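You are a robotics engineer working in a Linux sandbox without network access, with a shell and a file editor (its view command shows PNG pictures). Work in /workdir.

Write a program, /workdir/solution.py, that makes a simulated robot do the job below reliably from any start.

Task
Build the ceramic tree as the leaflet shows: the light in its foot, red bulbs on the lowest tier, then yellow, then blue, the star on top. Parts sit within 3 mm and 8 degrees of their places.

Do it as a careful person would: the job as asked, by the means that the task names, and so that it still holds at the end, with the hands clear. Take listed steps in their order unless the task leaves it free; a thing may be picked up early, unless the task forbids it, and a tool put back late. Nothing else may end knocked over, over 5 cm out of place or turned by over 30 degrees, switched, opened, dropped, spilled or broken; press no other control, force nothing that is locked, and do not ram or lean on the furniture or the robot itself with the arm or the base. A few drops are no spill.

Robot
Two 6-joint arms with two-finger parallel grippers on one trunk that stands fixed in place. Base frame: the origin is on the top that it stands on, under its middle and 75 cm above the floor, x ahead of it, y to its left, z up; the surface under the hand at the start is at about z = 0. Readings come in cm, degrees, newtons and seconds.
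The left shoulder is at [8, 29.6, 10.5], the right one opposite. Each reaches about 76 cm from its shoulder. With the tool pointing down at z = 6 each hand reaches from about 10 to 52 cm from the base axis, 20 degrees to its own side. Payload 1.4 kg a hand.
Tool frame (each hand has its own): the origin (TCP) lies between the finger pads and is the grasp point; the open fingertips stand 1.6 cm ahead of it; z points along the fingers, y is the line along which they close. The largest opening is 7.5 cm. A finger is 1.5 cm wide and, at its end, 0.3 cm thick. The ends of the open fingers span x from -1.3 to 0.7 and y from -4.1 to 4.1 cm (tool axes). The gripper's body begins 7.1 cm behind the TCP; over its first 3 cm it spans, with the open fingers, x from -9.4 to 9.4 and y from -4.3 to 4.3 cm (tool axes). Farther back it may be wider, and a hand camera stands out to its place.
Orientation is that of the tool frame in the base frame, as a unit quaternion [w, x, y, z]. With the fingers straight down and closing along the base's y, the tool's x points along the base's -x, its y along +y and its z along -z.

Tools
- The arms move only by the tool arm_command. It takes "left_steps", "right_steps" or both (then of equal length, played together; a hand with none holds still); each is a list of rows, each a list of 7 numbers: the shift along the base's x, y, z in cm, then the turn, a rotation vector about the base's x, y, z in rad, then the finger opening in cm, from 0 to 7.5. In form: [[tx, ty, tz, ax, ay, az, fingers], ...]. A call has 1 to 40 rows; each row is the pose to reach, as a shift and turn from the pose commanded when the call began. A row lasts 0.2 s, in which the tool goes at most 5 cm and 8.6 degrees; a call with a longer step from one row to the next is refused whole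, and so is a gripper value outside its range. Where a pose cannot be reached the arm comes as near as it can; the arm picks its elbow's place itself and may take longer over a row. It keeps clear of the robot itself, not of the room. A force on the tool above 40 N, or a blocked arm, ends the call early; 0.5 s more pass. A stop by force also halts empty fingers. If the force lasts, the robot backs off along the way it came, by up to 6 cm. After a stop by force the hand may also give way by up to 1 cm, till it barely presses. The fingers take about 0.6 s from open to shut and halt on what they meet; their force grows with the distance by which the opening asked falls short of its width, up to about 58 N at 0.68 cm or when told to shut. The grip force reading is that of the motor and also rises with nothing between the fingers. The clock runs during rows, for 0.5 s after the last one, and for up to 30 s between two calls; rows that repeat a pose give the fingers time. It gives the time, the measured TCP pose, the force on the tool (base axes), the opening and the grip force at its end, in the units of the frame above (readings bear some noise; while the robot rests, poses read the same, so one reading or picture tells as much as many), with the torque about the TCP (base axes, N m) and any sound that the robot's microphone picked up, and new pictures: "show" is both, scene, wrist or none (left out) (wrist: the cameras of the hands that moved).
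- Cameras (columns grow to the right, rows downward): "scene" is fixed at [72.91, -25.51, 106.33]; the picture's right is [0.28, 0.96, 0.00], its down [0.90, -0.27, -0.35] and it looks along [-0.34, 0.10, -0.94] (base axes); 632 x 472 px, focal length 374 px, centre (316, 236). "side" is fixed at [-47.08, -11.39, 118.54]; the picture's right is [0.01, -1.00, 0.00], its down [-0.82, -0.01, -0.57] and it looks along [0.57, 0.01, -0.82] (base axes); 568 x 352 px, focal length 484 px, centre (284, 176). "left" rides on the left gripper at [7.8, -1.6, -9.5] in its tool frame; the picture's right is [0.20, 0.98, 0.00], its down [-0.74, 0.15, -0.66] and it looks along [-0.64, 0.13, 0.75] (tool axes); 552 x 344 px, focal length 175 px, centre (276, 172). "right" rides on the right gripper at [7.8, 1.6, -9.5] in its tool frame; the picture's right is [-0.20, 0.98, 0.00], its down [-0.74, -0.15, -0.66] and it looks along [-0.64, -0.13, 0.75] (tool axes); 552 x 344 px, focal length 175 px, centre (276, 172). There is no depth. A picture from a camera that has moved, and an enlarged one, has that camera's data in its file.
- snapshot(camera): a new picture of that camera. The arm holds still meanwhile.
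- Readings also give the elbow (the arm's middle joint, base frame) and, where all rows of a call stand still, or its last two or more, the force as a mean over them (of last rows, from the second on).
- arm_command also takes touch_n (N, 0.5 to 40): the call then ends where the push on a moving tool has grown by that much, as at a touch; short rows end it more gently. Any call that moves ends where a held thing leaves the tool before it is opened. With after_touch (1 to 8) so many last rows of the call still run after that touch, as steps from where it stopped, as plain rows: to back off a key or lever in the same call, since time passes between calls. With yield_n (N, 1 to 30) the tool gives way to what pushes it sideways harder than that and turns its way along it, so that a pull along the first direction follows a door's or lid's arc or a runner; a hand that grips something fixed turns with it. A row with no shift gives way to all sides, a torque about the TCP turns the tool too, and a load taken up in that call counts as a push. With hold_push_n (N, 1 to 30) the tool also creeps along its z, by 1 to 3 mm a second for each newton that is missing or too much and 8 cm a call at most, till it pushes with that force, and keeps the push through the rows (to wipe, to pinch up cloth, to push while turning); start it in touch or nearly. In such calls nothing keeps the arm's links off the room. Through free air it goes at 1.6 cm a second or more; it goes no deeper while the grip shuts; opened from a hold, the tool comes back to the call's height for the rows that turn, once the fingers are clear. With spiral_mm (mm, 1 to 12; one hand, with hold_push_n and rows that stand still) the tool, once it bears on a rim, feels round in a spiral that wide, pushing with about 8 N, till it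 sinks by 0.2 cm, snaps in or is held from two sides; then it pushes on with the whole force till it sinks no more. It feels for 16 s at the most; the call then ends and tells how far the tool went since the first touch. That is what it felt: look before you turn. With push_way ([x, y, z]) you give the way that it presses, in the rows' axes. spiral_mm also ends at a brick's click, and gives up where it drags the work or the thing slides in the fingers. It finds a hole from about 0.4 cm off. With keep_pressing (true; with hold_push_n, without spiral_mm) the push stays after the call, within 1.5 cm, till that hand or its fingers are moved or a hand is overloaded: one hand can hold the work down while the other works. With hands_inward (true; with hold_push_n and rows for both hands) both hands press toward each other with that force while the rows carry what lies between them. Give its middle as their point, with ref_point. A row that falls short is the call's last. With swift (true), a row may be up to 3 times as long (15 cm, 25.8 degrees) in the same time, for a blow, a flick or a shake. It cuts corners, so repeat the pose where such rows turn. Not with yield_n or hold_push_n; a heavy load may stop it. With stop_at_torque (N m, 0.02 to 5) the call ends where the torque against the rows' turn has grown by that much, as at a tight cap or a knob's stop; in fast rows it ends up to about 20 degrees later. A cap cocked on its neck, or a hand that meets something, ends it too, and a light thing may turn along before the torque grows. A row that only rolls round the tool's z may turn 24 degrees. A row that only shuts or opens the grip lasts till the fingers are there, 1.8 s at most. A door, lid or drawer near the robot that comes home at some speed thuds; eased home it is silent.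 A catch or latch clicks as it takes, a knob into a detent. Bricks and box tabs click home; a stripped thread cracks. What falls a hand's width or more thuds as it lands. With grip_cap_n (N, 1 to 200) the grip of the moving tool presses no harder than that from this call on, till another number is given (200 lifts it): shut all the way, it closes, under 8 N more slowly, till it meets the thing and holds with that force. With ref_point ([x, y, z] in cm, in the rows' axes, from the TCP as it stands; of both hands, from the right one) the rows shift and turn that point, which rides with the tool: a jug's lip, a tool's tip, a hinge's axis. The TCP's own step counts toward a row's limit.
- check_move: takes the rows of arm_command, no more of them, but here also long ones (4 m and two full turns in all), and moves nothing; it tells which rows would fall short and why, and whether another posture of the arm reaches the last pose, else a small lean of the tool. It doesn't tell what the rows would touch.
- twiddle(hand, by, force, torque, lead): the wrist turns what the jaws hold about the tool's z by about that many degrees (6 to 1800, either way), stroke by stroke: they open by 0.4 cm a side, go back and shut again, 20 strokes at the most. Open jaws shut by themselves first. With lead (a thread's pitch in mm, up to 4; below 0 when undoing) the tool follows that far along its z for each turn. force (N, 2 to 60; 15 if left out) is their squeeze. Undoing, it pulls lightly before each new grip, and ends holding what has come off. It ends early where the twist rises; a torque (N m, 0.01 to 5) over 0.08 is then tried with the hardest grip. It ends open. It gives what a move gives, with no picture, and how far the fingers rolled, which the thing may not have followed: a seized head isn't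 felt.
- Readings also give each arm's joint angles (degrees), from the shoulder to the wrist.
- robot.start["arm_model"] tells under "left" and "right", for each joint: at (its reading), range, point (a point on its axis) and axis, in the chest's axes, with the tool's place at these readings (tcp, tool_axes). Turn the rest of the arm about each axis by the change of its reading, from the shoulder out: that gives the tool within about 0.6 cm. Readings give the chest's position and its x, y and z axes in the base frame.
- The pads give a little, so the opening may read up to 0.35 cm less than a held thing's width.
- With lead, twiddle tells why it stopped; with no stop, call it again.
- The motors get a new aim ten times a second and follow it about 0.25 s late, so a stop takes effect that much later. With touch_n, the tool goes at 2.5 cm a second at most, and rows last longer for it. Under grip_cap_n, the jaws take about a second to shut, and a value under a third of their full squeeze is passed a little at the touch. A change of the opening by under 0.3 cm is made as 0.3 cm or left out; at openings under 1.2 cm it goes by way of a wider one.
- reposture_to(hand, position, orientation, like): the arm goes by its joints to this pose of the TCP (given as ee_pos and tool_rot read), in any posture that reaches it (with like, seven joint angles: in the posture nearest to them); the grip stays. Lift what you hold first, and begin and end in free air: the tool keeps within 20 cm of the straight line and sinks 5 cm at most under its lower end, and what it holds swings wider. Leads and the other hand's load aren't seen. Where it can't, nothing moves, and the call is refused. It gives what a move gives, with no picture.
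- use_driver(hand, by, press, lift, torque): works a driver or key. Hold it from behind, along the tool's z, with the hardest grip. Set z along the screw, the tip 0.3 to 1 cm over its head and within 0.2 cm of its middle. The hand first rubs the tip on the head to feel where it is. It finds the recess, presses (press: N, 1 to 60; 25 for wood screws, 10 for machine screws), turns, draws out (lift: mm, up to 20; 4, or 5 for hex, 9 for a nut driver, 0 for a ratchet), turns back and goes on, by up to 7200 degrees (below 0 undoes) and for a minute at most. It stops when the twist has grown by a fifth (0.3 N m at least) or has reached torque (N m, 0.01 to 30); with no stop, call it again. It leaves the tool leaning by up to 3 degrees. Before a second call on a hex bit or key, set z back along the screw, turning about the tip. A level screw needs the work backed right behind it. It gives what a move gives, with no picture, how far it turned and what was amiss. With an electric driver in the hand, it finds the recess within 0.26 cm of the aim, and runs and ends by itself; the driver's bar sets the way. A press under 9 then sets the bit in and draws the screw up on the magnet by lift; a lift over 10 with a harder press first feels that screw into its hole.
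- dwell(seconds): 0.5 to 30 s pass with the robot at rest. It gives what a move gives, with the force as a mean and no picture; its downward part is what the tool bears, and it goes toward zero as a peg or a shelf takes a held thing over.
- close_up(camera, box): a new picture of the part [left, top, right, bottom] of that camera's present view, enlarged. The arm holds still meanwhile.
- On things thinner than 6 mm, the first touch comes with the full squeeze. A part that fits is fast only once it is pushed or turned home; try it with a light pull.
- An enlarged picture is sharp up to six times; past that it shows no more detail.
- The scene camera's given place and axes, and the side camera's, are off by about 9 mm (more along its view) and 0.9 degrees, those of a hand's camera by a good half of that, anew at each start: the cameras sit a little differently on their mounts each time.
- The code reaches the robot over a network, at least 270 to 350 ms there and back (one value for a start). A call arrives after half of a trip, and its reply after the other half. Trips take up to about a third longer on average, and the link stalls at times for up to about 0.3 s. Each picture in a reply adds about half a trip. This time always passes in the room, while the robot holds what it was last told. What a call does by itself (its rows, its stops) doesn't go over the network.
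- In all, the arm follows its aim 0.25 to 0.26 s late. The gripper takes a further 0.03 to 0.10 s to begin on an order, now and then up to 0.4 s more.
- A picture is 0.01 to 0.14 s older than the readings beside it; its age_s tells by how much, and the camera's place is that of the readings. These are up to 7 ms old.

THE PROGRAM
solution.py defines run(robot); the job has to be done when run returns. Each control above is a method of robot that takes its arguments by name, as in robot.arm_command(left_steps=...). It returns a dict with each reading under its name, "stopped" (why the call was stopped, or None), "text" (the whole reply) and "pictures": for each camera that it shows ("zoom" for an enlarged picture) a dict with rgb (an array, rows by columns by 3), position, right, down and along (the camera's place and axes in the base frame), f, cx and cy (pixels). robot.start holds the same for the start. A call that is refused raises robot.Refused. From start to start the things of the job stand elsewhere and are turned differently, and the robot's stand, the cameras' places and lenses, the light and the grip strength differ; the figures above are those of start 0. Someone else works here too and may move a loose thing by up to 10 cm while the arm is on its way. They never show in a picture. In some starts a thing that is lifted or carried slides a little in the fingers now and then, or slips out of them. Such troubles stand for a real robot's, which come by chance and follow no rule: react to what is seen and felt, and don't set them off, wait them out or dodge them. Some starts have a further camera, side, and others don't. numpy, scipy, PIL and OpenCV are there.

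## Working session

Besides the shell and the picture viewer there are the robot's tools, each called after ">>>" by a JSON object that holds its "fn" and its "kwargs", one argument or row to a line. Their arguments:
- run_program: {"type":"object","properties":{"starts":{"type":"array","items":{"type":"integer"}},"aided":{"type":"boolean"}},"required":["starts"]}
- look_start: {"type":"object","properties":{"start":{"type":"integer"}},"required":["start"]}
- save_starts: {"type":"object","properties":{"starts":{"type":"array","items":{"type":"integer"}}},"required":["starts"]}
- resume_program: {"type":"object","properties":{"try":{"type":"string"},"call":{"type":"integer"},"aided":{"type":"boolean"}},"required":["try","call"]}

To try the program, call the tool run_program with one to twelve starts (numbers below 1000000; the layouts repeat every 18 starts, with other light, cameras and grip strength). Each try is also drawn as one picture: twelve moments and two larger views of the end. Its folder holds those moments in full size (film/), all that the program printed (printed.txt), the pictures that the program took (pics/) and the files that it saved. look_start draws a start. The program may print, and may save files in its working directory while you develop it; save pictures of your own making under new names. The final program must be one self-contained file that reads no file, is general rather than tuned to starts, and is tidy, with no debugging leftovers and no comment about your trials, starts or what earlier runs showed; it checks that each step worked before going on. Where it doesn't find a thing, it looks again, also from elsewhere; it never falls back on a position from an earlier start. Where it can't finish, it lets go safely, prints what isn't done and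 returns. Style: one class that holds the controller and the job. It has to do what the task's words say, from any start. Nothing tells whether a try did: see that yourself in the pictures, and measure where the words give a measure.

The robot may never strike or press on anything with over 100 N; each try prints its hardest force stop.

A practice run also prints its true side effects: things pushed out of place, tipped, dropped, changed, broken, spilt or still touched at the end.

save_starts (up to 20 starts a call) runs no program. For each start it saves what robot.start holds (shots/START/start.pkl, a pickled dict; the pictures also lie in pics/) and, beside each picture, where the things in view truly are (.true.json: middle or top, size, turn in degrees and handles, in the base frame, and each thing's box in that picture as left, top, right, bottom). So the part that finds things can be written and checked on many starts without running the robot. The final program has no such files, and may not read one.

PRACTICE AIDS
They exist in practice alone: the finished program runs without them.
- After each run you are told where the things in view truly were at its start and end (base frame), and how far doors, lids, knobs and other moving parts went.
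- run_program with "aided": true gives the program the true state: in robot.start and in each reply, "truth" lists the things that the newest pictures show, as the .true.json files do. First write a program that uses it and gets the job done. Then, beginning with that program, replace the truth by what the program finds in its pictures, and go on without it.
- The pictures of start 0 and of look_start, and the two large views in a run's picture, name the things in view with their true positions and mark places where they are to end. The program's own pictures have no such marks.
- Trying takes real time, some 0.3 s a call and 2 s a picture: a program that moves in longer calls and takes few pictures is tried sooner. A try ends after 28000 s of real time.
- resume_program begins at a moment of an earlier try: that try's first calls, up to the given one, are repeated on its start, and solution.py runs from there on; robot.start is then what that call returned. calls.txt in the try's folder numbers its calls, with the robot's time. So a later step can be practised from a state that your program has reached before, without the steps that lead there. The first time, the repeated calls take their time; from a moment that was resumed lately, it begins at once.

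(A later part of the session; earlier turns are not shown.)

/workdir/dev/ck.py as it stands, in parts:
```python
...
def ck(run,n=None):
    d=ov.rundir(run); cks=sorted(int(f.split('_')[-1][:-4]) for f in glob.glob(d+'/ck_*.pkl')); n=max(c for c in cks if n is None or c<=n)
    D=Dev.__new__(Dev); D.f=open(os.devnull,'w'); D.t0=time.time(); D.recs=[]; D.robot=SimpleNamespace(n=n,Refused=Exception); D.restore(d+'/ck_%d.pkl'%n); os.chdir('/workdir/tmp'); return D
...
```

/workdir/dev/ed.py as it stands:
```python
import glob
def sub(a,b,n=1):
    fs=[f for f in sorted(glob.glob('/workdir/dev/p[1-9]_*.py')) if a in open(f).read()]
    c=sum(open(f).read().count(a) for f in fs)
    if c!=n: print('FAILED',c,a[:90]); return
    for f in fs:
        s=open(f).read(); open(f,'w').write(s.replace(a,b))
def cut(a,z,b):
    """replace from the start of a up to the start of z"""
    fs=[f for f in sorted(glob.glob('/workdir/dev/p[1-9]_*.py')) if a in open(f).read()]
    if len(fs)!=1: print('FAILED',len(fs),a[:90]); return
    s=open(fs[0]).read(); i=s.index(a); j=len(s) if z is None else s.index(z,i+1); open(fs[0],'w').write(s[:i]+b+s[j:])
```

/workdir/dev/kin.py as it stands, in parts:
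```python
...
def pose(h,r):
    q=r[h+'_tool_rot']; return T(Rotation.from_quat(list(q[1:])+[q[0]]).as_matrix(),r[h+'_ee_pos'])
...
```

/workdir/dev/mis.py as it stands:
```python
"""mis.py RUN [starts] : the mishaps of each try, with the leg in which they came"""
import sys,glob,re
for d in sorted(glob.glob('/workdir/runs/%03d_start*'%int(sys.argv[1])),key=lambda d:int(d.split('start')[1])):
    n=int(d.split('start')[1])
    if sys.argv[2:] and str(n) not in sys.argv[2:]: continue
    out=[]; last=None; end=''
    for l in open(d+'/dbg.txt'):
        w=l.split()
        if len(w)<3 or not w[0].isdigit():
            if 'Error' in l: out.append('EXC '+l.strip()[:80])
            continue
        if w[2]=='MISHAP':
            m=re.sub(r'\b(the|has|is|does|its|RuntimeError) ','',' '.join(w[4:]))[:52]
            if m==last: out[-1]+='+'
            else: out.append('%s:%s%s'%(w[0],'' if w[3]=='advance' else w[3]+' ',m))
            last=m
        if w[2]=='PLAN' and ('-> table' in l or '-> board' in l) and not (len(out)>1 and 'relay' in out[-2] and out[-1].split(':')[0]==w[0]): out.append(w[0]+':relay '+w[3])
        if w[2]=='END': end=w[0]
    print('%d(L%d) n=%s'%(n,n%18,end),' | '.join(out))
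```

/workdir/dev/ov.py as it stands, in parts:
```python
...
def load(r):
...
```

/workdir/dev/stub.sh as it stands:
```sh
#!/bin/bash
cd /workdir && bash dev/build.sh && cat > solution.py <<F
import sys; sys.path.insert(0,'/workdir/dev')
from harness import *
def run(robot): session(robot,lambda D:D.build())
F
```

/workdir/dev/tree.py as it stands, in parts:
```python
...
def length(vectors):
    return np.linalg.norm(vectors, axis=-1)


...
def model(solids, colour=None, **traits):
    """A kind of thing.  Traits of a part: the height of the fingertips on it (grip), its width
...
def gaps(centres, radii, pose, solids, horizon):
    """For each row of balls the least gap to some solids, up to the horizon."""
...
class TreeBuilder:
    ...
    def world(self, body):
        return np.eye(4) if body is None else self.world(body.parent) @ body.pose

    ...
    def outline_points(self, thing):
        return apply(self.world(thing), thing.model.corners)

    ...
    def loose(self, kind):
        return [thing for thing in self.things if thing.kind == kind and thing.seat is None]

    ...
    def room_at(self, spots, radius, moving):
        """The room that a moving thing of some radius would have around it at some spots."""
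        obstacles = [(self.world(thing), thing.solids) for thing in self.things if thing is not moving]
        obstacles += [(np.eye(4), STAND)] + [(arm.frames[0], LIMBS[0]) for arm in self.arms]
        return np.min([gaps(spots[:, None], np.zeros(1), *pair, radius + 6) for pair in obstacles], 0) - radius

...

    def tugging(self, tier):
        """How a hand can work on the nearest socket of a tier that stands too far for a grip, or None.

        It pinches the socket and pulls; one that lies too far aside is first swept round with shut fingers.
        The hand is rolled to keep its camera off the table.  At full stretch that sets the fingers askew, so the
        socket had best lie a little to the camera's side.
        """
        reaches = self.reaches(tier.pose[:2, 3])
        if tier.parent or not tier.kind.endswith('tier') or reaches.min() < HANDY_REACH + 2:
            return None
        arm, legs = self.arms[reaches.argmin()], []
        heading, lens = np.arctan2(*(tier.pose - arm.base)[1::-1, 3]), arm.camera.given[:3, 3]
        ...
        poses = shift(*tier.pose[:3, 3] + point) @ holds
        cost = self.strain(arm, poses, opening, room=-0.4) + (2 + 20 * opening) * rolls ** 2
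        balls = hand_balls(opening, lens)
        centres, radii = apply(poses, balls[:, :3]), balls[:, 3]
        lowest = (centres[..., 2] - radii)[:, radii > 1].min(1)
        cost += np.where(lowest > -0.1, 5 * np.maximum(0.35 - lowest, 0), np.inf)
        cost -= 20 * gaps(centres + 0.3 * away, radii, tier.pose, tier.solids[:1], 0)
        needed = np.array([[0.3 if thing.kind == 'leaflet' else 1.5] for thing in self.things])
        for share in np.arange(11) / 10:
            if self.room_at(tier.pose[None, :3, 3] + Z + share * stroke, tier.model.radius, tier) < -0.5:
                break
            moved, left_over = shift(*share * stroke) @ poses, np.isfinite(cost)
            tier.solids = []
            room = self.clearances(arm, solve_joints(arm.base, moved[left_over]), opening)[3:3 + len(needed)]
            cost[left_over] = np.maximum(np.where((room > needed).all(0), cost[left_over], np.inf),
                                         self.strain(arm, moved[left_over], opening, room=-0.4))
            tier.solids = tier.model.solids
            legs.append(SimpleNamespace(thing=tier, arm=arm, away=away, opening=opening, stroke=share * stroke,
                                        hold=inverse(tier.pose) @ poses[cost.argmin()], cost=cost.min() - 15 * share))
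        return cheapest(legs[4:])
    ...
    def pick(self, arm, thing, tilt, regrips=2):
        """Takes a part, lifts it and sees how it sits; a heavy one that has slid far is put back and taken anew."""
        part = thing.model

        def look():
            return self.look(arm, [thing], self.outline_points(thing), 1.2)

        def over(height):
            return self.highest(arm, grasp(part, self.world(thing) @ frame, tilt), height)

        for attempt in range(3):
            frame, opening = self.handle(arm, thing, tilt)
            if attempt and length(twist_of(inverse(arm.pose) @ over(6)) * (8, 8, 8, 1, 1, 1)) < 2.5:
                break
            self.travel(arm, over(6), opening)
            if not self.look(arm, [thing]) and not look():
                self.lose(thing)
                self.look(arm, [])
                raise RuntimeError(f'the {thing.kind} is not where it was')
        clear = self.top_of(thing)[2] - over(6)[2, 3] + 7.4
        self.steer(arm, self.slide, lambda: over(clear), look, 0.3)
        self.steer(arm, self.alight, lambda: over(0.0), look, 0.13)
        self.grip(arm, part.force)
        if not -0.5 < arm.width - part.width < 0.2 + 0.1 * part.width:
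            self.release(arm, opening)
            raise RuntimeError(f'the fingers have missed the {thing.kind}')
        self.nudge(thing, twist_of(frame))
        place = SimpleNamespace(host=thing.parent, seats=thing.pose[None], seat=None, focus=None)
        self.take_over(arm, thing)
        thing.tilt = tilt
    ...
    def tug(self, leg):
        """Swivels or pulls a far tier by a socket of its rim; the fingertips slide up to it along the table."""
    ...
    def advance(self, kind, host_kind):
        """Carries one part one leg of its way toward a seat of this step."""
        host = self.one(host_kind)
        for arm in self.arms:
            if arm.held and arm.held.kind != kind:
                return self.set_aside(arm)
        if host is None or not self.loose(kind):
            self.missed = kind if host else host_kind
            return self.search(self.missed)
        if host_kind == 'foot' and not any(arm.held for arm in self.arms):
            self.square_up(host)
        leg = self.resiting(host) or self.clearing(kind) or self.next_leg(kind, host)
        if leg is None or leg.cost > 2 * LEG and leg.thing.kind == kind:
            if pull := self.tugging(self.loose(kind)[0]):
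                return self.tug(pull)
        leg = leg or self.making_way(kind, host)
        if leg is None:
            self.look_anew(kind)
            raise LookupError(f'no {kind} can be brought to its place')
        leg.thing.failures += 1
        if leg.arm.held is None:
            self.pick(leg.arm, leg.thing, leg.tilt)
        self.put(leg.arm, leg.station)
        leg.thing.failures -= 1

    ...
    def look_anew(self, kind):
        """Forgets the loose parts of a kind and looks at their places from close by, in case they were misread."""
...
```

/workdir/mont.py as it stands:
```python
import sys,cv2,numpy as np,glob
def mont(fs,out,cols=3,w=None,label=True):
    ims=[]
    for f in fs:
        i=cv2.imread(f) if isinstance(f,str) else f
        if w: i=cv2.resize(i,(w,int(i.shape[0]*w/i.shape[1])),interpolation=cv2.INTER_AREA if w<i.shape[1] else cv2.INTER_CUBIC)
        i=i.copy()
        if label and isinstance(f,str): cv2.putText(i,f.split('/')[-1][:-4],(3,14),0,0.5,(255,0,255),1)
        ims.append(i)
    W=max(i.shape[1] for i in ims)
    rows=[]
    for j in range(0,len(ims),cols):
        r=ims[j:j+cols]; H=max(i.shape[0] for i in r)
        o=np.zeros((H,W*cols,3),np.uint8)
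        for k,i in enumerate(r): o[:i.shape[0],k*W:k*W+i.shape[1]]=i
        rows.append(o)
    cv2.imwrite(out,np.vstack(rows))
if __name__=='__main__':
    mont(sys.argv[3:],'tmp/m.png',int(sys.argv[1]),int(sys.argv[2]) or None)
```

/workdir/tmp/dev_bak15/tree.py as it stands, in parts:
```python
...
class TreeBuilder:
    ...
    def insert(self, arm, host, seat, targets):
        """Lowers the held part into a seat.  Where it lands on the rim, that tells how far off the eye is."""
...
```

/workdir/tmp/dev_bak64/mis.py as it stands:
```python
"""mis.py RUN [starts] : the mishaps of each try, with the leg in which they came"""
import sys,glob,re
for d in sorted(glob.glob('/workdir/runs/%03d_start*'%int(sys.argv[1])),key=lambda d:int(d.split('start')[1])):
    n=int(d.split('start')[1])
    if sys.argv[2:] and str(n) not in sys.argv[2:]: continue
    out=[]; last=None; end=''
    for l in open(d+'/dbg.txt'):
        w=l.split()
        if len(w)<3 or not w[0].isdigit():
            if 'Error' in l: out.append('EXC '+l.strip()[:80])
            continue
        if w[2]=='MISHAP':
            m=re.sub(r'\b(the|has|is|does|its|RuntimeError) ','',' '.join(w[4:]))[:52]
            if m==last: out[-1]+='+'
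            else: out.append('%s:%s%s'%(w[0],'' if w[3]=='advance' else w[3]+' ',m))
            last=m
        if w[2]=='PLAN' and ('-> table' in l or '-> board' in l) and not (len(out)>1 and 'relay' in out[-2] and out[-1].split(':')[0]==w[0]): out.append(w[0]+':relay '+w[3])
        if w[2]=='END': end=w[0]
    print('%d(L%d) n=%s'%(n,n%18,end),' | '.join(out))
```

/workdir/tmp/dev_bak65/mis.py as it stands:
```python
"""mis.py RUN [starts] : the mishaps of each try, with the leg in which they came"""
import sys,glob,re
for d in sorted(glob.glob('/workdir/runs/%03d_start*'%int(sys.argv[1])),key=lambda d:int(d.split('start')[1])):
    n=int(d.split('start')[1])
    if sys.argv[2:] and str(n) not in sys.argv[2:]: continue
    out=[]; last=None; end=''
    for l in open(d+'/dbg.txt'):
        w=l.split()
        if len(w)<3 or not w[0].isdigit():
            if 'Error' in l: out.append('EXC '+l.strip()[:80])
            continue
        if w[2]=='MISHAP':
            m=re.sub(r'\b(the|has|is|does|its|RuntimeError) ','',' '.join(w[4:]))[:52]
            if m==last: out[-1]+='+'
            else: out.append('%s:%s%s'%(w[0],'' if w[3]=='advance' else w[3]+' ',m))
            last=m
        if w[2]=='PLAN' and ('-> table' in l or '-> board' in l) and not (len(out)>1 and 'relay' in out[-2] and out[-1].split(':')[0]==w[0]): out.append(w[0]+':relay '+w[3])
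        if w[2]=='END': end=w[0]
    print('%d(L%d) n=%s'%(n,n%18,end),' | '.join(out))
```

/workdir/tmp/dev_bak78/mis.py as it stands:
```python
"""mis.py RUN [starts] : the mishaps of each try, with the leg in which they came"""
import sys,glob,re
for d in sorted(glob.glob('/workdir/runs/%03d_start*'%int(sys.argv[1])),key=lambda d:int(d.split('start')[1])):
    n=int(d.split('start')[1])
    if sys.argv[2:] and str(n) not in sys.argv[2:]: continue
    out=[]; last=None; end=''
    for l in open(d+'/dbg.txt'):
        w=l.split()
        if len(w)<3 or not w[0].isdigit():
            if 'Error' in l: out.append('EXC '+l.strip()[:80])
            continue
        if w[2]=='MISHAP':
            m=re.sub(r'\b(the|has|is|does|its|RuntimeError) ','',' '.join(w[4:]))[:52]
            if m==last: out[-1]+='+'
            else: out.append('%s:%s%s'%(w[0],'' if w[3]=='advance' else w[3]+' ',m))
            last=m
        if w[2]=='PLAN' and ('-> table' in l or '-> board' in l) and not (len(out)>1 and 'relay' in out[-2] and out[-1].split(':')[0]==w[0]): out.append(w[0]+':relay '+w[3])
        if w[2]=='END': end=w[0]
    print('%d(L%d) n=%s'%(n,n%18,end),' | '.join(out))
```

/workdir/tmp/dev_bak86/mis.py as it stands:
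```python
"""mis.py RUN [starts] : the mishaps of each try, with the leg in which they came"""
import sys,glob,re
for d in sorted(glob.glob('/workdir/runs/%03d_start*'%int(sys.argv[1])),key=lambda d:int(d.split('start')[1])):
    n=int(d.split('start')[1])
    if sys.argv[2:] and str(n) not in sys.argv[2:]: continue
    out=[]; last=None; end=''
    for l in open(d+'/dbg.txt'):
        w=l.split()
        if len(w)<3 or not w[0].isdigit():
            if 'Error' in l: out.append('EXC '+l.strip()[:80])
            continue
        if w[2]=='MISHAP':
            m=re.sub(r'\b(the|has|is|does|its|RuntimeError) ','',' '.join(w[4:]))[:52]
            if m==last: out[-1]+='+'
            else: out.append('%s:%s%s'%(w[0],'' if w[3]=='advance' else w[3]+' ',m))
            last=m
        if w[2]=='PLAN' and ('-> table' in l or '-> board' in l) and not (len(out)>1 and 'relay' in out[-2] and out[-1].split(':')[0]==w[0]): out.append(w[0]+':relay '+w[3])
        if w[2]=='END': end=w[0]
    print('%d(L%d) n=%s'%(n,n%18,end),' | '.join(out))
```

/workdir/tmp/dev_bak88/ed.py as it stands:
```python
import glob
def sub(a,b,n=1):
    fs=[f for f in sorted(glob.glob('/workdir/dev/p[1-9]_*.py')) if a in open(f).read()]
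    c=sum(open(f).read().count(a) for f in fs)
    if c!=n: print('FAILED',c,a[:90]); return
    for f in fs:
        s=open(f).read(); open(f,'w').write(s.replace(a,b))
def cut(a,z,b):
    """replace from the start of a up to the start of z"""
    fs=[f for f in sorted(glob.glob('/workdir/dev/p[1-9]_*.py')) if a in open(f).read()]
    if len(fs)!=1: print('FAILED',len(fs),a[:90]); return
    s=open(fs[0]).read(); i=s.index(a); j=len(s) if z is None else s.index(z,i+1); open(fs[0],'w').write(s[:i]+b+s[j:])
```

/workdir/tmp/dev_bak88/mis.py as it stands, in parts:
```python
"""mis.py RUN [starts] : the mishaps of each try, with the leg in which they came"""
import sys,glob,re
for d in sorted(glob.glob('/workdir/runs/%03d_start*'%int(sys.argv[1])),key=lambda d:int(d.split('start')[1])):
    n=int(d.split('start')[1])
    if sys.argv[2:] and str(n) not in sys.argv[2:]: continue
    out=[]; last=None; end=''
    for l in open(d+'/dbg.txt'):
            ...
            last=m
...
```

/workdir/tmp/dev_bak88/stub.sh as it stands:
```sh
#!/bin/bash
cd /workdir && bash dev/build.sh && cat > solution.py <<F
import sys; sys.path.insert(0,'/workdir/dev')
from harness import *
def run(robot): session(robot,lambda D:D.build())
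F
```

View /workdir/tmp/m.png

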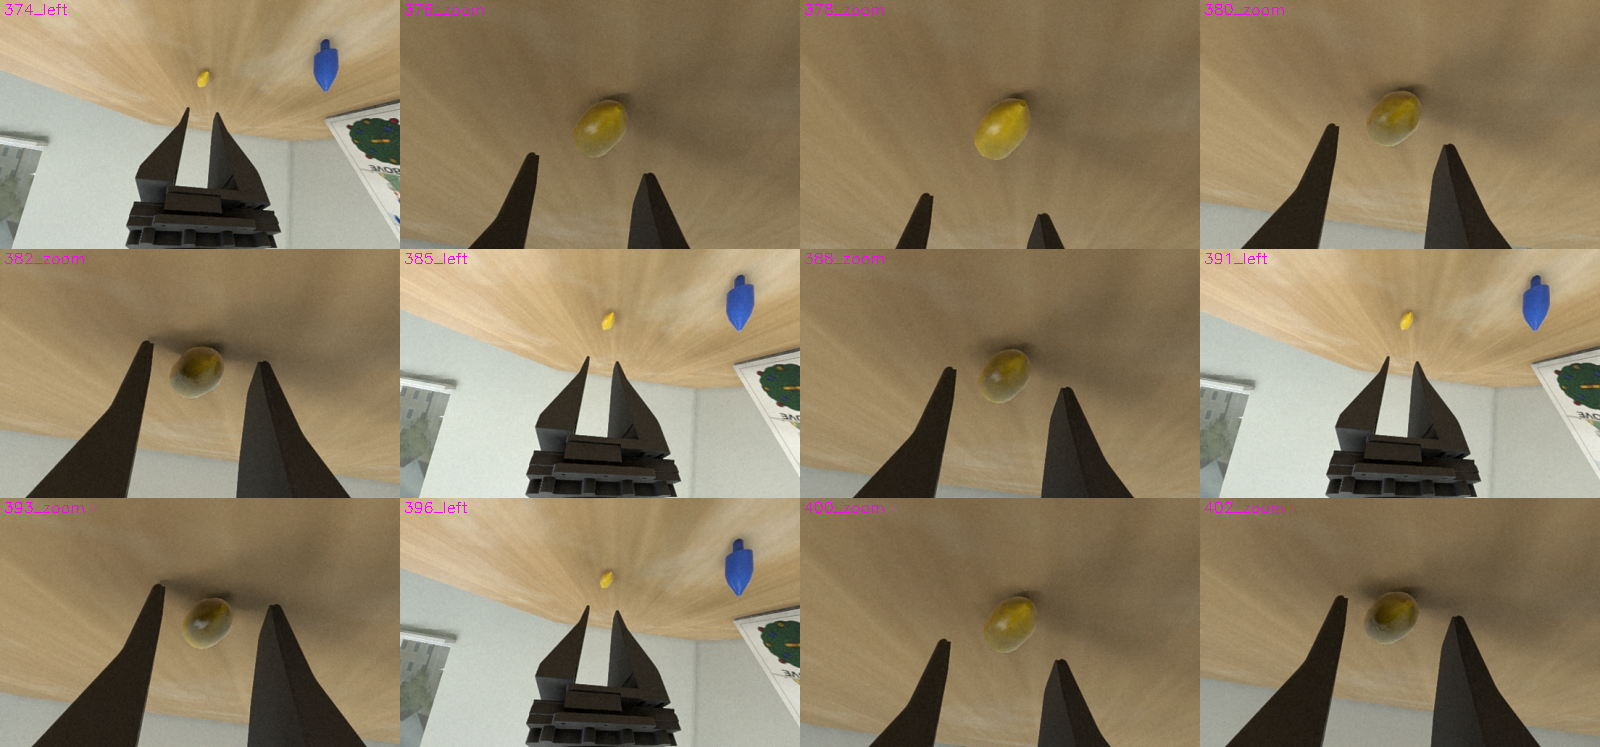

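```bash
cd /workdir; python3 - <<'E'
import glob,json,os,numpy as np
s=193
fs=sorted(glob.glob(f'runs/088_start{s}/pics/*.json'),key=lambda f:int(os.path.basename(f).split('_')[0]))
out=[]
for f in fs:
    m=json.load(open(f)); n=os.path.basename(f)[:-5]
    out.append((n,np.round(m['position']).astype(int).tolist(),int(m['f'])))
print(' '.join(f'{n}{p}'.replace(' ','') for n,p,f in out[-190:-138]))
E
P=runs/088_start193/pics; python3 mont.py 4 400 $P/305_zoom.png $P/307_zoom.png $P/311_left.png $P/312_zoom.png $P/314_zoom.png $P/316_zoom.png $P/324_zoom.png $P/327_zoom.png
```

```text
195_zoom[36,27,11] 197_zoom[36,27,9] 200_zoom[36,27,14] 203_zoom[36,14,19] 205_zoom[36,14,15] 207_zoom[36,14,15] 209_zoom[36,14,15] 211_zoom[36,14,15] 216_zoom[36,14,17] 218_left[11,19,22] 219_zoom[11,19,22] 221_zoom[11,19,19] 223_zoom[11,19,16] 227_left[11,19,22] 228_zoom[11,19,22] 230_zoom[11,19,19] 232_zoom[11,19,16] 235_left[11,19,22] 236_zoom[11,19,22] 239_zoom[11,19,19] 241_zoom[11,19,16] 244_left[11,19,22] 245_zoom[11,19,22] 247_zoom[11,19,19] 249_zoom[11,19,16] 251_left[11,19,20] 254_zoom[2,-48,94] 256_left[11,19,22] 257_zoom[11,19,22] 259_zoom[11,19,18] 261_zoom[11,19,16] 264_left[11,19,22] 265_zoom[11,19,22] 268_zoom[11,19,19] 270_zoom[11,19,16] 273_left[11,19,22] 274_zoom[11,19,22] 276_zoom[11,19,19] 278_zoom[11,19,16] 282_left[11,19,22] 283_zoom[11,19,22] 285_zoom[11,19,19] 287_zoom[11,19,16] 289_left[11,19,20] 291_zoom[2,-48,94] 293_left[11,19,22] 294_zoom[11,19,22] 297_zoom[11,19,19] 299_zoom[11,19,16] 302_left[11,19,22] 303_zoom[11,19,22] 305_zoom[11,19,19]
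```

View /workdir/tmp/m.png

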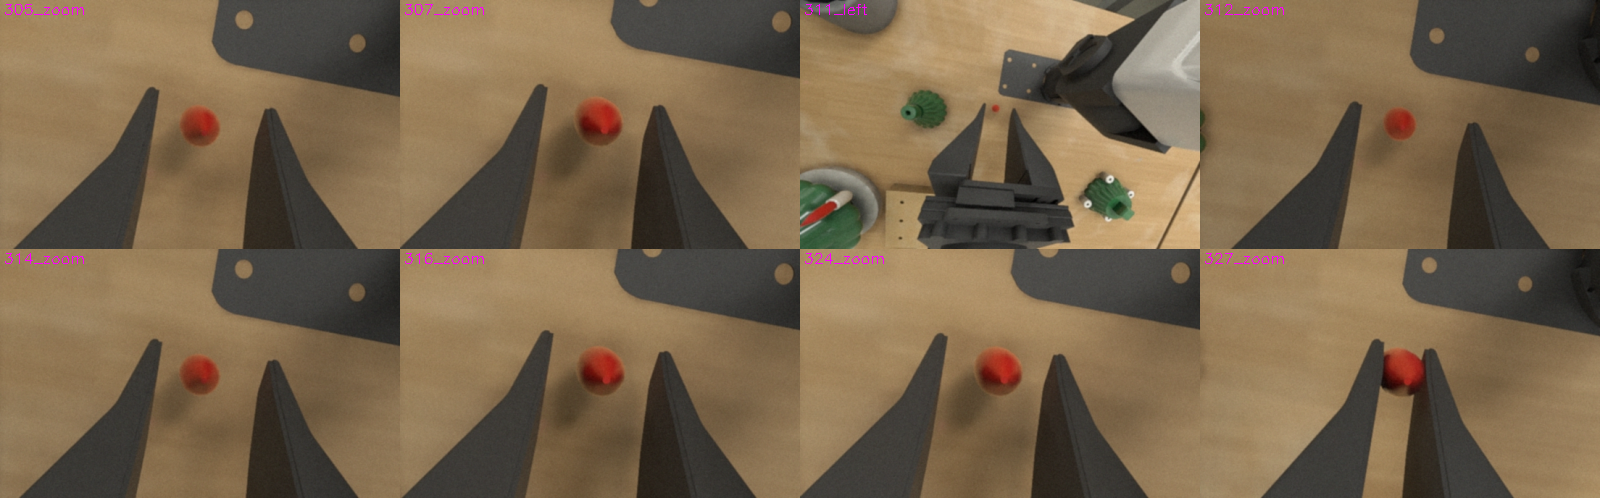

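```bash
cd /workdir; python3 - <<'E'
import glob,json,os,numpy as np
s=186
fs=sorted(glob.glob(f'runs/088_start{s}/pics/*.json'),key=lambda f:int(os.path.basename(f).split('_')[0]))
out=[]
for f in fs:
    m=json.load(open(f)); n=os.path.basename(f)[:-5]
    out.append((n,np.round(m['position']).astype(int).tolist(),int(m['f'])))
print(' '.join(f'{n}{p}'.replace(' ','') for n,p,f in out[20:104]))
E
grep -n "stop" runs/088_start186/calls.txt | head -5; python3 - <<'E'
import cv2,sys
sys.path.insert(0,'/workdir')
from mont import mont
import glob
fs=sorted(glob.glob('/workdir/runs/088_start186/film/*.png'))[3:9]
ims=[]
for f in fs:
    i=cv2.imread(f); h,w=i.shape[:2]; c=cv2.resize(i[int(.4*h):int(.95*h),int(.3*w):int(.8*w)],None,fx=1.6,fy=1.6); cv2.putText(c,f.split('/')[-1],(3,14),0,.5,(255,0,255),1); ims.append(c)
mont(ims,'/workdir/tmp/m.png',3,480)
E
```

```text
025_left[32,-9,16] 029_zoom[37,3,20] 030_left[37,3,20] 034_zoom[16,-23,23] 035_right[16,-23,23] 038_zoom[33,8,16] 039_right[33,8,16] 044_zoom[33,-16,27] 045_right[33,-16,27] 048_right[39,-7,18] 049_zoom[39,-7,18] 051_right[41,2,15] 054_right[41,2,16] 055_zoom[41,2,16] 056_right[41,2,16] 057_right[41,2,16] 060_zoom[110,-27,82] 062_left[36,11,18] 064_zoom[36,11,18] 069_right[38,8,15] 071_zoom[38,8,10] 074_zoom[38,8,11] 076_zoom[38,8,9] 081_right[40,9,18] 084_zoom[110,-27,82] 086_left[36,11,18] 087_zoom[36,11,18] 091_right[38,8,15] 094_zoom[38,8,10] 096_zoom[38,8,11] 098_zoom[38,8,9] 101_zoom[38,8,9] 104_zoom[38,8,16] 108_zoom[31,-12,10] 112_zoom[31,-12,13] 115_right[48,-14,14] 117_right[48,-14,14] 119_zoom[48,-14,8] 121_zoom[48,-14,9] 124_zoom[48,-14,8] 127_zoom[48,-14,14] 129_zoom[29,-21,16] 132_zoom[29,-22,14] 134_zoom[29,-22,13] 138_zoom[29,-22,15] 141_right[39,-16,16] 143_zoom[39,-16,12] 145_zoom[39,-16,10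] 148_zoom[39,-16,16] 151_zoom[29,-2,16] 153_zoom[28,-2,12] 157_zoom[28,-2,15] 160_right[61,-15,7] 162_right[61,-14,6] 165_zoom[62,-14,4] 172_right[58,-7,8] 173_right[58,-7,8] 175_zoom[110,-27,82] 178_right[59,-10,7] 180_right[59,-10,6] 183_zoom[60,-10,4] 190_right[58,-6,8] 191_right[58,-6,8] 193_zoom[110,-27,82] 196_right[57,-8,7] 198_right[56,-8,6] 201_zoom[58,-7,4] 209_right[46,-11,8] 210_right[46,-11,8] 213_zoom[110,-27,82] 215_right[54,-4,13] 217_zoom[54,-4,7] 219_zoom[54,-4,7] 221_zoom[54,-4,8] 223_zoom[54,-4,6] 227_zoom[55,-4,14] 229_right[37,-1,15] 231_right[37,-1,15] 233_zoom[31,-11,16] 235_zoom[30,-12,12] 237_zoom[30,-12,12] 240_zoom[30,-12,12] 244_zoom[30,-12,15] 246_right[22,7,16]
```

View /workdir/tmp/m.png

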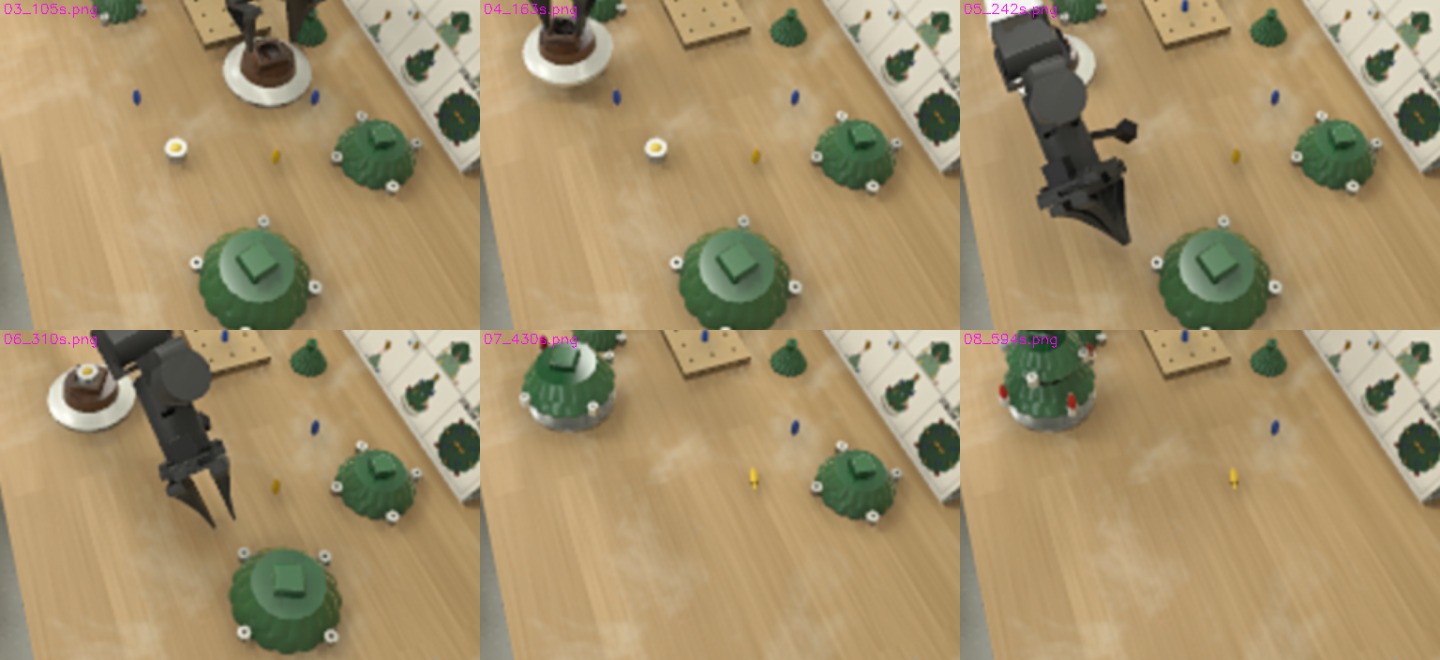

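```bash
cd /workdir; P=runs/088_start186/pics; python3 mont.py 3 480 $P/193_zoom.png $P/196_right.png $P/198_right.png $P/209_right.png $P/213_zoom.png $P/215_right.png; sed -n 170,200p runs/088_start186/calls.txt | tr '\n' ';' | cut -c1-900
```

```text
170 324.9 s arm_command;171 326.4 s arm_command;172 331.4 s arm_command;173 336.5 s arm_command;174 337.7 s arm_command;175 339.8 s arm_command;176 340.1 s snapshot;177 340.8 s snapshot;178 346.1 s arm_command;179 346.4 s close_up;180 352.9 s arm_command;181 353.3 s snapshot;182 356.0 s arm_command;183 356.3 s close_up;184 357.9 s arm_command;185 358.3 s close_up;186 359.8 s arm_command;187 360.2 s close_up;188 362.7 s arm_command;189 363.0 s close_up;190 365.6 s arm_command;191 368.9 s arm_command;192 369.2 s close_up;193 372.8 s arm_command;194 373.2 s snapshot;195 374.8 s dwell;196 375.2 s snapshot;197 378.0 s arm_command;198 378.4 s close_up;199 381.1 s arm_command;200 381.5 s close_up;
```

View /workdir/tmp/m.png

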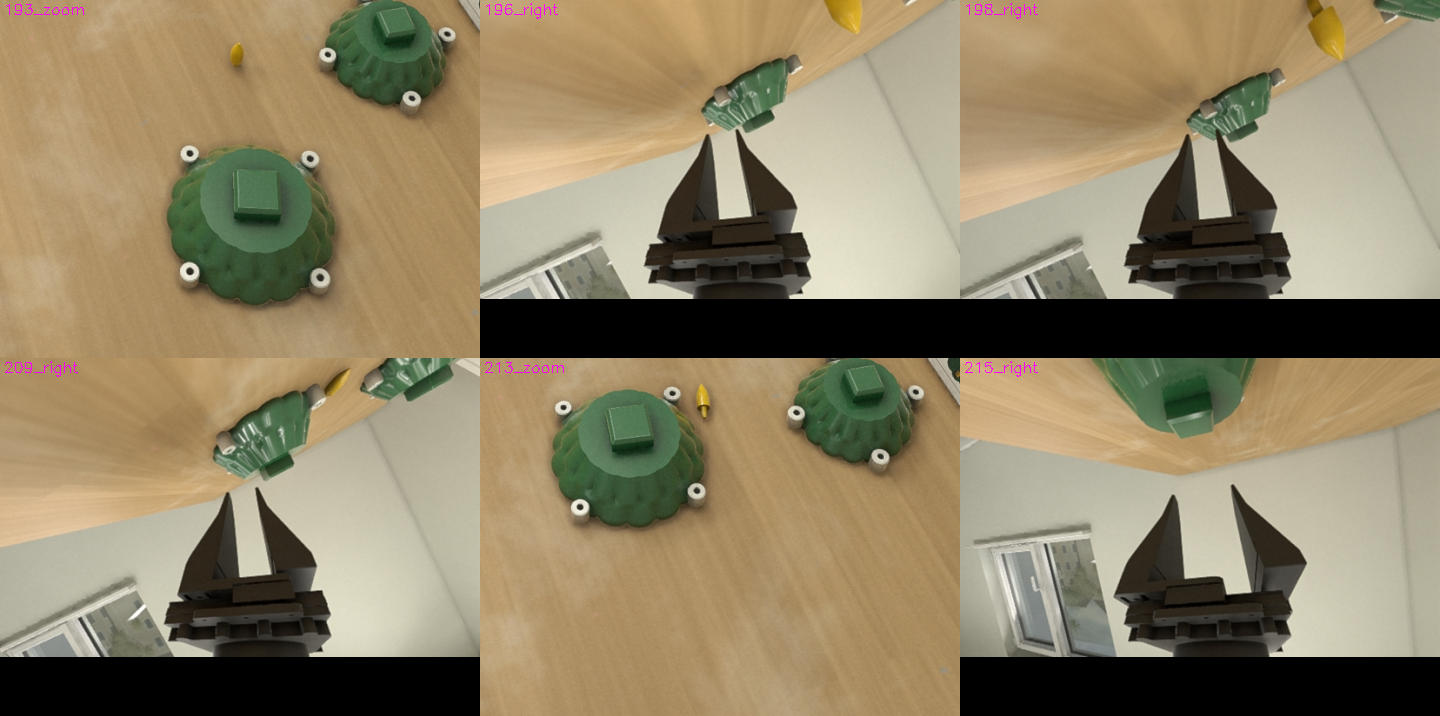

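```bash
cd /workdir; export OMP_NUM_THREADS=1; cat dev/ck.py; grep -l "PLAN tug" runs/08[0-7]*/dbg.txt runs/07[89]*/dbg.txt | wc -l; cat > tmp/rooms.py <<'E'
import sys,glob,re,os; sys.path.insert(0,'/workdir/dev')
from ck import *
from tree import *
seen=0
for f in sorted(glob.glob('/workdir/runs/0[678][0-9]_start*/dbg.txt')):
    d=os.path.dirname(f); run=int(os.path.basename(d)[:3]); st=int(d.split('start')[-1])
    if run<78: continue
    L=[l for l in open(f) if 'PLAN tug' in l]
    cks=sorted(int(x.split('_')[-1][:-4]) for x in glob.glob(d+'/ck_*.pkl'))
    for l in L:
        n=int(l.split()[0]); c=[k for k in cks if k<=n]
        if not c: continue
        try: D=ck(f'{run}:{st}',c[-1])
        except Exception as e: continue
        kind=' '.join(l.split()[4:6]); T=D.loose(kind)
        if not T: continue
        tier=T[0]; stroke=np.array(re.findall(r'\[([^\]]*)\]',l)[1].split(),float)
        pts=tier.pose[:3,3]+Z+np.outer(np.arange(6)/5,stroke)
        rs=[(gaps(pts[:,None],np.zeros(1),D.world(t),t.solids,20)-tier.model.radius,t.kind) for t in D.things if t is not tier]
        r,k=min(rs,key=lambda x:x[0].min())
        if r.min()<1.2: print(run,st,st%18,kind,'len %.1f'%length(stroke),k,r.round(1))
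        seen+=1
print(seen)
E
python3 tmp/rooms.py
```

```text
import sys; sys.path[:0]=['/workdir/dev','/workdir']
from harness import *
import ov,glob
def ck(run,n=None):
    d=ov.rundir(run); cks=sorted(int(f.split('_')[-1][:-4]) for f in glob.glob(d+'/ck_*.pkl')); n=max(c for c in cks if n is None or c<=n)
    D=Dev.__new__(Dev); D.f=open(os.devnull,'w'); D.t0=time.time(); D.recs=[]; D.robot=SimpleNamespace(n=n,Refused=Exception); D.restore(d+'/ck_%d.pkl'%n); os.chdir('/workdir/tmp'); return D
def names(D,arm): return ['table','own0','own1']+[t.kind for t in D.things if t is not arm.held]+['keepout','plinth','o0','o1','o2','o3','ohand']
25
78 162 0 large tier len 5.9 medium tier [5.4 4.4 3.3 2.2 1.2 0.1]
78 294 6 large tier len 15.3 yellow bulb [8.6 6.1 3.9 2.1 1.  0.8]
78 294 6 large tier len 15.2 yellow bulb [8.6 6.  3.9 2.1 1.  0.8]
78 294 6 large tier len 17.9 yellow bulb [9.6 6.6 4.  2.1 1.1 1.4]
78 312 6 large tier len 7.0 yellow bulb [6.  4.8 3.7 2.7 1.6 0.8]
78 312 6 large tier len 8.3 yellow bulb [ 5.   3.7  2.5  1.3  0.5 -0.2]
86 330 6 large tier len 9.0 yellow bulb [8.4 6.9 5.3 3.8 2.4 1.1]
86 348 6 large tier len 9.0 yellow bulb [8.4 6.9 5.3 3.8 2.4 1.1]
87 180 0 large tier len 5.9 medium tier [5.4 4.4 3.3 2.2 1.2 0.1]
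87 366 6 large tier len 10.0 yellow bulb [8.4 6.7 5.  3.3 1.8 0.4]
87 366 6 large tier len 6.3 yellow bulb [ 4.8  3.6  2.5  1.5  0.6 -0.4]
87 366 6 large tier len 7.4 yellow bulb [ 3.9  2.9  1.9  1.1  0.4 -0.1]
87 366 6 large tier len 7.1 yellow bulb [1.8 1.4 1.  0.9 1.  1.3]
83
```

```bash
cd /workdir/dev; python3 - <<'E'
from ed import *
sub('''    def tugging(self, tier):
        """How a hand can work on the nearest socket of a tier that stands too far for a grip, or None.

''','''    def tugging(self, tier, margin=0.8):
        """How a hand can work on the nearest socket of a tier that stands too far for a grip, or None.

''')
sub('''        for share in np.arange(11) / 10:
            if self.room_at(tier.pose[None, :3, 3] + Z + share * stroke, tier.model.radius, tier) < -0.5:
                break
''','''        shares = np.arange(11) / 10
        passing = self.room_at(tier.pose[:3, 3] + Z + np.outer(shares, stroke), tier.model.radius, tier)
        for share in shares[np.minimum.accumulate(passing) > min(margin, passing[0] - 0.2)]:
''')
sub('''        if leg is None:
            self.look_anew(kind)
''','''        if leg is None:
            if pull := self.tugging(self.loose(kind)[0], margin=-0.5):
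                return self.tug(pull)
            self.look_anew(kind)
''')
sub('''        """Takes a part, lifts it and sees how it sits; a heavy one that has slid far is put back and taken anew."""
        part = thing.model

        def look():
            return self.look(arm, [thing], self.outline_points(thing), 1.2)
''','''        """Takes a part, lifts it and sees how it sits; a heavy one that has slid far is put back and taken anew.

        From close by a glaze may mirror the table and not show; after a failed try the grip has to tell instead.
        """
        part = thing.model

        def look():
            return self.look(arm, [thing], self.outline_points(thing), 1.2)

        def glance():
            return look() or thing.failures > 1
''')
sub("lambda: over(clear), look, 0.3)","lambda: over(clear), glance, 0.3)")
sub("lambda: over(0.0), look, 0.13)","lambda: over(0.0), glance, 0.13)")
E
cd /workdir; bash dev/stub.sh && grep -n "glance\|passing\|margin=-0.5" dev/tree.py | cut -c1-140
```

```text
752:        """An arm's errors are lasting and passing ones of its joints, and those of its base's pose."""
1695:        passing = self.room_at(tier.pose[:3, 3] + Z + np.outer(shares, stroke), tier.model.radius, tier)
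1696:        for share in shares[np.minimum.accumulate(passing) > min(margin, passing[0] - 0.2)]:
1746:        def glance():
1762:        self.steer(arm, self.slide, lambda: over(clear), glance, 0.3)
1763:        self.steer(arm, self.alight, lambda: over(0.0), glance, 0.13)
1997:            if pull := self.tugging(self.loose(kind)[0], margin=-0.5):
```

>>> {"fn": "run_program", "kwargs": {
  "starts": [186,193,384,402],
  "aided": false
}}

```text
start 186: the program ran to its end; ended at 1086 s after 605 calls; force stops 0; side effects: none; picture: runs/089_start186/film.png
truly, at the start (base frame, cm): tree foot middle [53.1, -1.0, 2.8], turned -3.0 degrees; battery light middle [59.9, -12.9, 1.3], turned 119.0 degrees; large tree tier middle [80.0, -9.6, 3.0], turned 14.0 degrees; red peg bulb middle [9.3, -7.4, 1.9], turned 73.0 degrees; red peg bulb middle [31.3, 12.0, 1.9], turned -124.0 degrees; red peg bulb middle [9.8, 15.5, 1.9], turned 26.0 degrees; red peg bulb middle [25.8, 24.5, 1.9], turned -60.0 degrees; medium tree tier middle [69.1, 13.0, 2.8], turned -8.0 degrees; yellow peg bulb middle [31.9, 18.4, 1.9], turned -119.0 degrees; yellow peg bulb middle [65.6, -0.6, 1.9], turned -155.0 degrees; yellow peg bulb middle [29.1, -5.8, 1.9], turned 104.0 degrees; yellow peg bulb middle [16.1, 13.2, 1.9], turned -24.0 degrees; small tree tier middle [28.8, -12.8, 2.6], turned 92.0 degrees; blue peg bulb middle [49.6, -15.5, 1.9], turned -127.0 degrees; blue peg bulb middle [58.2, 8.9, 1.9], turned 84.0 degrees; blue peg bulb middle [26.3, 16.9, 1.9], turned -166.0 degrees
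truly, at the end (base frame, cm): tree foot middle [40.8, -20.1, 2.8], turned 90.0 degrees; battery light middle [40.8, -20.1, 5.7], turned 104.0 degrees; large tree tier middle [40.8, -20.1, 7.0], turned 90.0 degrees; red peg bulb middle [35.7, -15.1, 6.6], turned 178.0 degrees; red peg bulb middle [35.8, -25.2, 6.6], turned -107.0 degrees; red peg bulb middle [45.9, -15.1, 6.6], turned -93.0 degrees; red peg bulb middle [45.9, -25.2, 6.6], turned -120.0 degrees; medium tree tier middle [40.8, -20.2, 11.2], turned -179.0 degrees; yellow peg bulb middle [40.7, -14.5, 11.0], turned -133.0 degrees; yellow peg bulb middle [46.5, -20.1, 11.0], turned -110.0 degrees; yellow peg bulb middle [40.9, -25.9, 11.0], turned 165.0 degrees; yellow peg bulb middle [35.0, -20.2, 11.0], turned -53.0 degrees; small tree tier middle [40.8, -20.2, 15.0], turned 1.0 degrees; blue peg bulb middle [43.9, -17.1, 15.0], turned -123.0 degrees; blue peg bulb middle [44.0, -23.4, 15.0], turned 117.0 degrees; blue peg bulb middle [37.7, -23.4, 15.0], turned 179.0 degrees
The tree is built.

start 193: the program ran to its end; ended at 932 s after 532 calls; force stops 0; side effects: none; picture: runs/089_start193/film.png
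truly, at the start (base frame, cm): tree foot middle [31.5, -3.0, 2.8], turned -90.0 degrees; battery light middle [41.9, -2.4, 1.3], turned -151.0 degrees; large tree tier middle [32.9, -35.8, 3.0], turned -80.0 degrees; red peg bulb middle [11.6, 20.0, 1.9], turned -134.0 degrees; red peg bulb middle [44.5, 17.3, 1.9], turned 68.0 degrees; red peg bulb middle [19.1, -4.2, 1.9], turned -114.0 degrees; red peg bulb middle [47.1, 24.7, 1.9], turned -115.0 degrees; medium tree tier middle [33.7, -19.4, 2.8], turned -86.0 degrees; yellow peg bulb middle [45.7, 29.8, 1.9], turned -154.0 degrees; yellow peg bulb middle [47.7, -3.3, 1.9], turned 120.0 degrees; yellow peg bulb middle [50.0, -12.9, 1.9], turned -86.0 degrees; yellow peg bulb middle [46.6, 21.2, 1.9], turned 145.0 degrees; small tree tier middle [25.1, 44.7, 2.6], turned 64.0 degrees; blue peg bulb middle [25.3, 32.0, 1.9], turned 152.0 degrees; blue peg bulb middle [44.2, 13.3, 1.9], turned 47.0 degrees; blue peg bulb middle [35.3, 28.0, 0.6], turned 0.0 degrees
truly, at the end (base frame, cm): tree foot middle [31.5, -3.0, 2.8], turned -90.0 degrees; battery light middle [31.4, -3.0, 5.7], turned -91.0 degrees; large tree tier middle [31.5, -3.0, 7.0], turned 0.0 degrees; red peg bulb middle [36.6, -8.0, 6.6], turned -74.0 degrees; red peg bulb middle [26.4, 2.0, 6.6], turned 37.0 degrees; red peg bulb middle [26.5, -8.1, 6.6], turned -157.0 degrees; red peg bulb middle [36.5, 2.1, 6.6], turned 168.0 degrees; medium tree tier middle [31.5, -2.9, 11.2], turned 1.0 degrees; yellow peg bulb middle [31.4, 2.8, 11.0], turned 101.0 degrees; yellow peg bulb middle [25.8, -3.1, 11.0], turned 90.0 degrees; yellow peg bulb middle [31.7, -8.7, 11.0], turned -70.0 degrees; yellow peg bulb middle [37.2, -2.8, 11.0], turned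 86.0 degrees; small tree tier middle [31.5, -2.9, 15.0], turned 0.0 degrees; blue peg bulb middle [34.7, -6.0, 15.0], turned -147.0 degrees; blue peg bulb middle [28.3, 0.2, 15.0], turned 2.0 degrees; blue peg bulb middle [28.4, -6.1, 15.0], turned -42.0 degrees
The tree is built.

start 384: the program ran to its end; ended at 1321 s after 757 calls; force stops 0; side effects: none; picture: runs/089_start384/film.png
truly, at the start (base frame, cm): tree foot middle [53.1, -1.0, 2.8], turned -3.0 degrees; battery light middle [59.9, -12.9, 1.3], turned 119.0 degrees; large tree tier middle [80.0, -9.6, 3.0], turned 14.0 degrees; red peg bulb middle [9.3, -7.4, 1.9], turned 73.0 degrees; red peg bulb middle [31.3, 12.0, 1.9], turned -124.0 degrees; red peg bulb middle [9.8, 15.5, 1.9], turned 26.0 degrees; red peg bulb middle [25.8, 24.5, 1.9], turned -60.0 degrees; medium tree tier middle [69.1, 13.0, 2.8], turned -8.0 degrees; yellow peg bulb middle [31.9, 18.4, 1.9], turned -119.0 degrees; yellow peg bulb middle [65.6, -0.6, 1.9], turned -155.0 degrees; yellow peg bulb middle [29.1, -5.8, 1.9], turned 104.0 degrees; yellow peg bulb middle [16.1, 13.2, 1.9], turned -24.0 degrees; small tree tier middle [28.8, -12.8, 2.6], turned 92.0 degrees; blue peg bulb middle [49.6, -15.5, 1.9], turned -127.0 degrees; blue peg bulb middle [58.2, 8.9, 1.9], turned 84.0 degrees; blue peg bulb middle [26.3, 16.9, 1.9], turned -166.0 degrees
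truly, at the end (base frame, cm): tree foot middle [41.0, -20.1, 2.8], turned 92.0 degrees; large tree tier middle [41.0, -20.1, 7.0], turned 92.0 degrees; red peg bulb middle [35.8, -15.3, 6.6], turned -180.0 degrees; red peg bulb middle [45.8, -14.8, 6.6], turned -121.0 degrees; red peg bulb middle [46.3, -25.0, 6.6], turned -1.0 degrees; red peg bulb middle [36.2, -25.4, 6.6], turned -87.0 degrees; medium tree tier middle [40.9, -20.0, 11.2], turned -88.0 degrees; yellow peg bulb middle [41.2, -25.8, 11.0], turned -103.0 degrees; yellow peg bulb middle [40.7, -14.3, 11.0], turned 149.0 degrees; yellow peg bulb middle [35.2, -20.3, 11.0], turned 106.0 degrees; yellow peg bulb middle [46.7, -19.8, 11.0], turned -62.0 degrees; small tree tier middle [40.9, -20.0, 15.0], turned 94.0 degrees; blue peg bulb middle [43.8, -16.6, 15.0], turned -122.0 degrees; blue peg bulb middle [44.3, -22.9, 15.0], turned 116.0 degrees; blue peg bulb middle [38.0, -23.3, 15.0], turned 154.0 degrees; blue peg bulb middle [37.6, -17.1, 15.0], turned -74.0 degrees
The tree is built.

start 402: the program ran to its end; ended at 1194 s after 631 calls; force stops 0; side effects: none; picture: runs/089_start402/film.png
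truly, at the start (base frame, cm): tree foot middle [53.1, -1.0, 2.8], turned -3.0 degrees; battery light middle [59.9, -12.9, 1.3], turned 119.0 degrees; large tree tier middle [80.0, -9.6, 3.0], turned 14.0 degrees; red peg bulb middle [9.3, -7.4, 1.9], turned 73.0 degrees; red peg bulb middle [31.3, 12.0, 1.9], turned -124.0 degrees; red peg bulb middle [9.8, 15.5, 1.9], turned 26.0 degrees; red peg bulb middle [25.8, 24.5, 1.9], turned -60.0 degrees; medium tree tier middle [69.1, 13.0, 2.8], turned -8.0 degrees; yellow peg bulb middle [31.9, 18.4, 1.9], turned -119.0 degrees; yellow peg bulb middle [65.6, -0.6, 1.9], turned -155.0 degrees; yellow peg bulb middle [29.1, -5.8, 1.9], turned 104.0 degrees; yellow peg bulb middle [16.1, 13.2, 1.9], turned -24.0 degrees; small tree tier middle [28.8, -12.8, 2.6], turned 92.0 degrees; blue peg bulb middle [49.6, -15.5, 1.9], turned -127.0 degrees; blue peg bulb middle [58.2, 8.9, 1.9], turned 84.0 degrees; blue peg bulb middle [26.3, 16.9, 1.9], turned -166.0 degrees
truly, at the end (base frame, cm): tree foot middle [41.0, -19.7, 2.8], turned 91.0 degrees; battery light middle [41.1, -19.8, 5.7], turned 104.0 degrees; large tree tier middle [41.0, -19.8, 7.0], turned 2.0 degrees; red peg bulb middle [35.8, -14.9, 6.6], turned 179.0 degrees; red peg bulb middle [36.2, -25.0, 6.6], turned -136.0 degrees; red peg bulb middle [46.2, -24.7, 6.6], turned -34.0 degrees; red peg bulb middle [45.9, -14.6, 6.6], turned -134.0 degrees; medium tree tier middle [41.1, -19.8, 11.2], turned -179.0 degrees; yellow peg bulb middle [41.2, -25.5, 11.0], turned -117.0 degrees; yellow peg bulb middle [46.8, -19.7, 11.0], turned -110.0 degrees; yellow peg bulb middle [41.0, -14.0, 11.0], turned 166.0 degrees; yellow peg bulb middle [35.3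, -19.9, 11.0], turned -36.0 degrees; small tree tier middle [41.1, -19.8, 15.0], turned 1.0 degrees; blue peg bulb middle [44.2, -16.6, 15.0], turned -140.0 degrees; blue peg bulb middle [44.4, -22.9, 15.0], turned 117.0 degrees; blue peg bulb middle [38.0, -23.0, 15.0], turned -167.0 degrees
The tree is built.
```

```bash
cd /workdir; python3 dev/mis.py 89 | cut -c1-190 | head -70; for s in 186 193 384 402; do tail -1 runs/089_start$s/dbg.txt; done
```

```text
186(L6) n=605 39:relay foot | 150:relay large | 155:right hand lost sight of work | 156:relay large | 282:relay medium
193(L13) n=532 190:left hand lost sight of work
384(L6) n=757 39:relay foot | 193:relay large | 361:relay medium | 543:relay blue | 641:blue bulb cannot be gripped that way | 663:right arm not come to aim
402(L6) n=631 39:relay foot | 153:relay large | 166:relay large | 307:relay medium
 605  1428 END robot time 1362 clock 1085
 532  1286 END robot time 1236 clock 932
 757  1724 END robot time 1649 clock 1320
 631  1582 END robot time 1466 clock 1194
```

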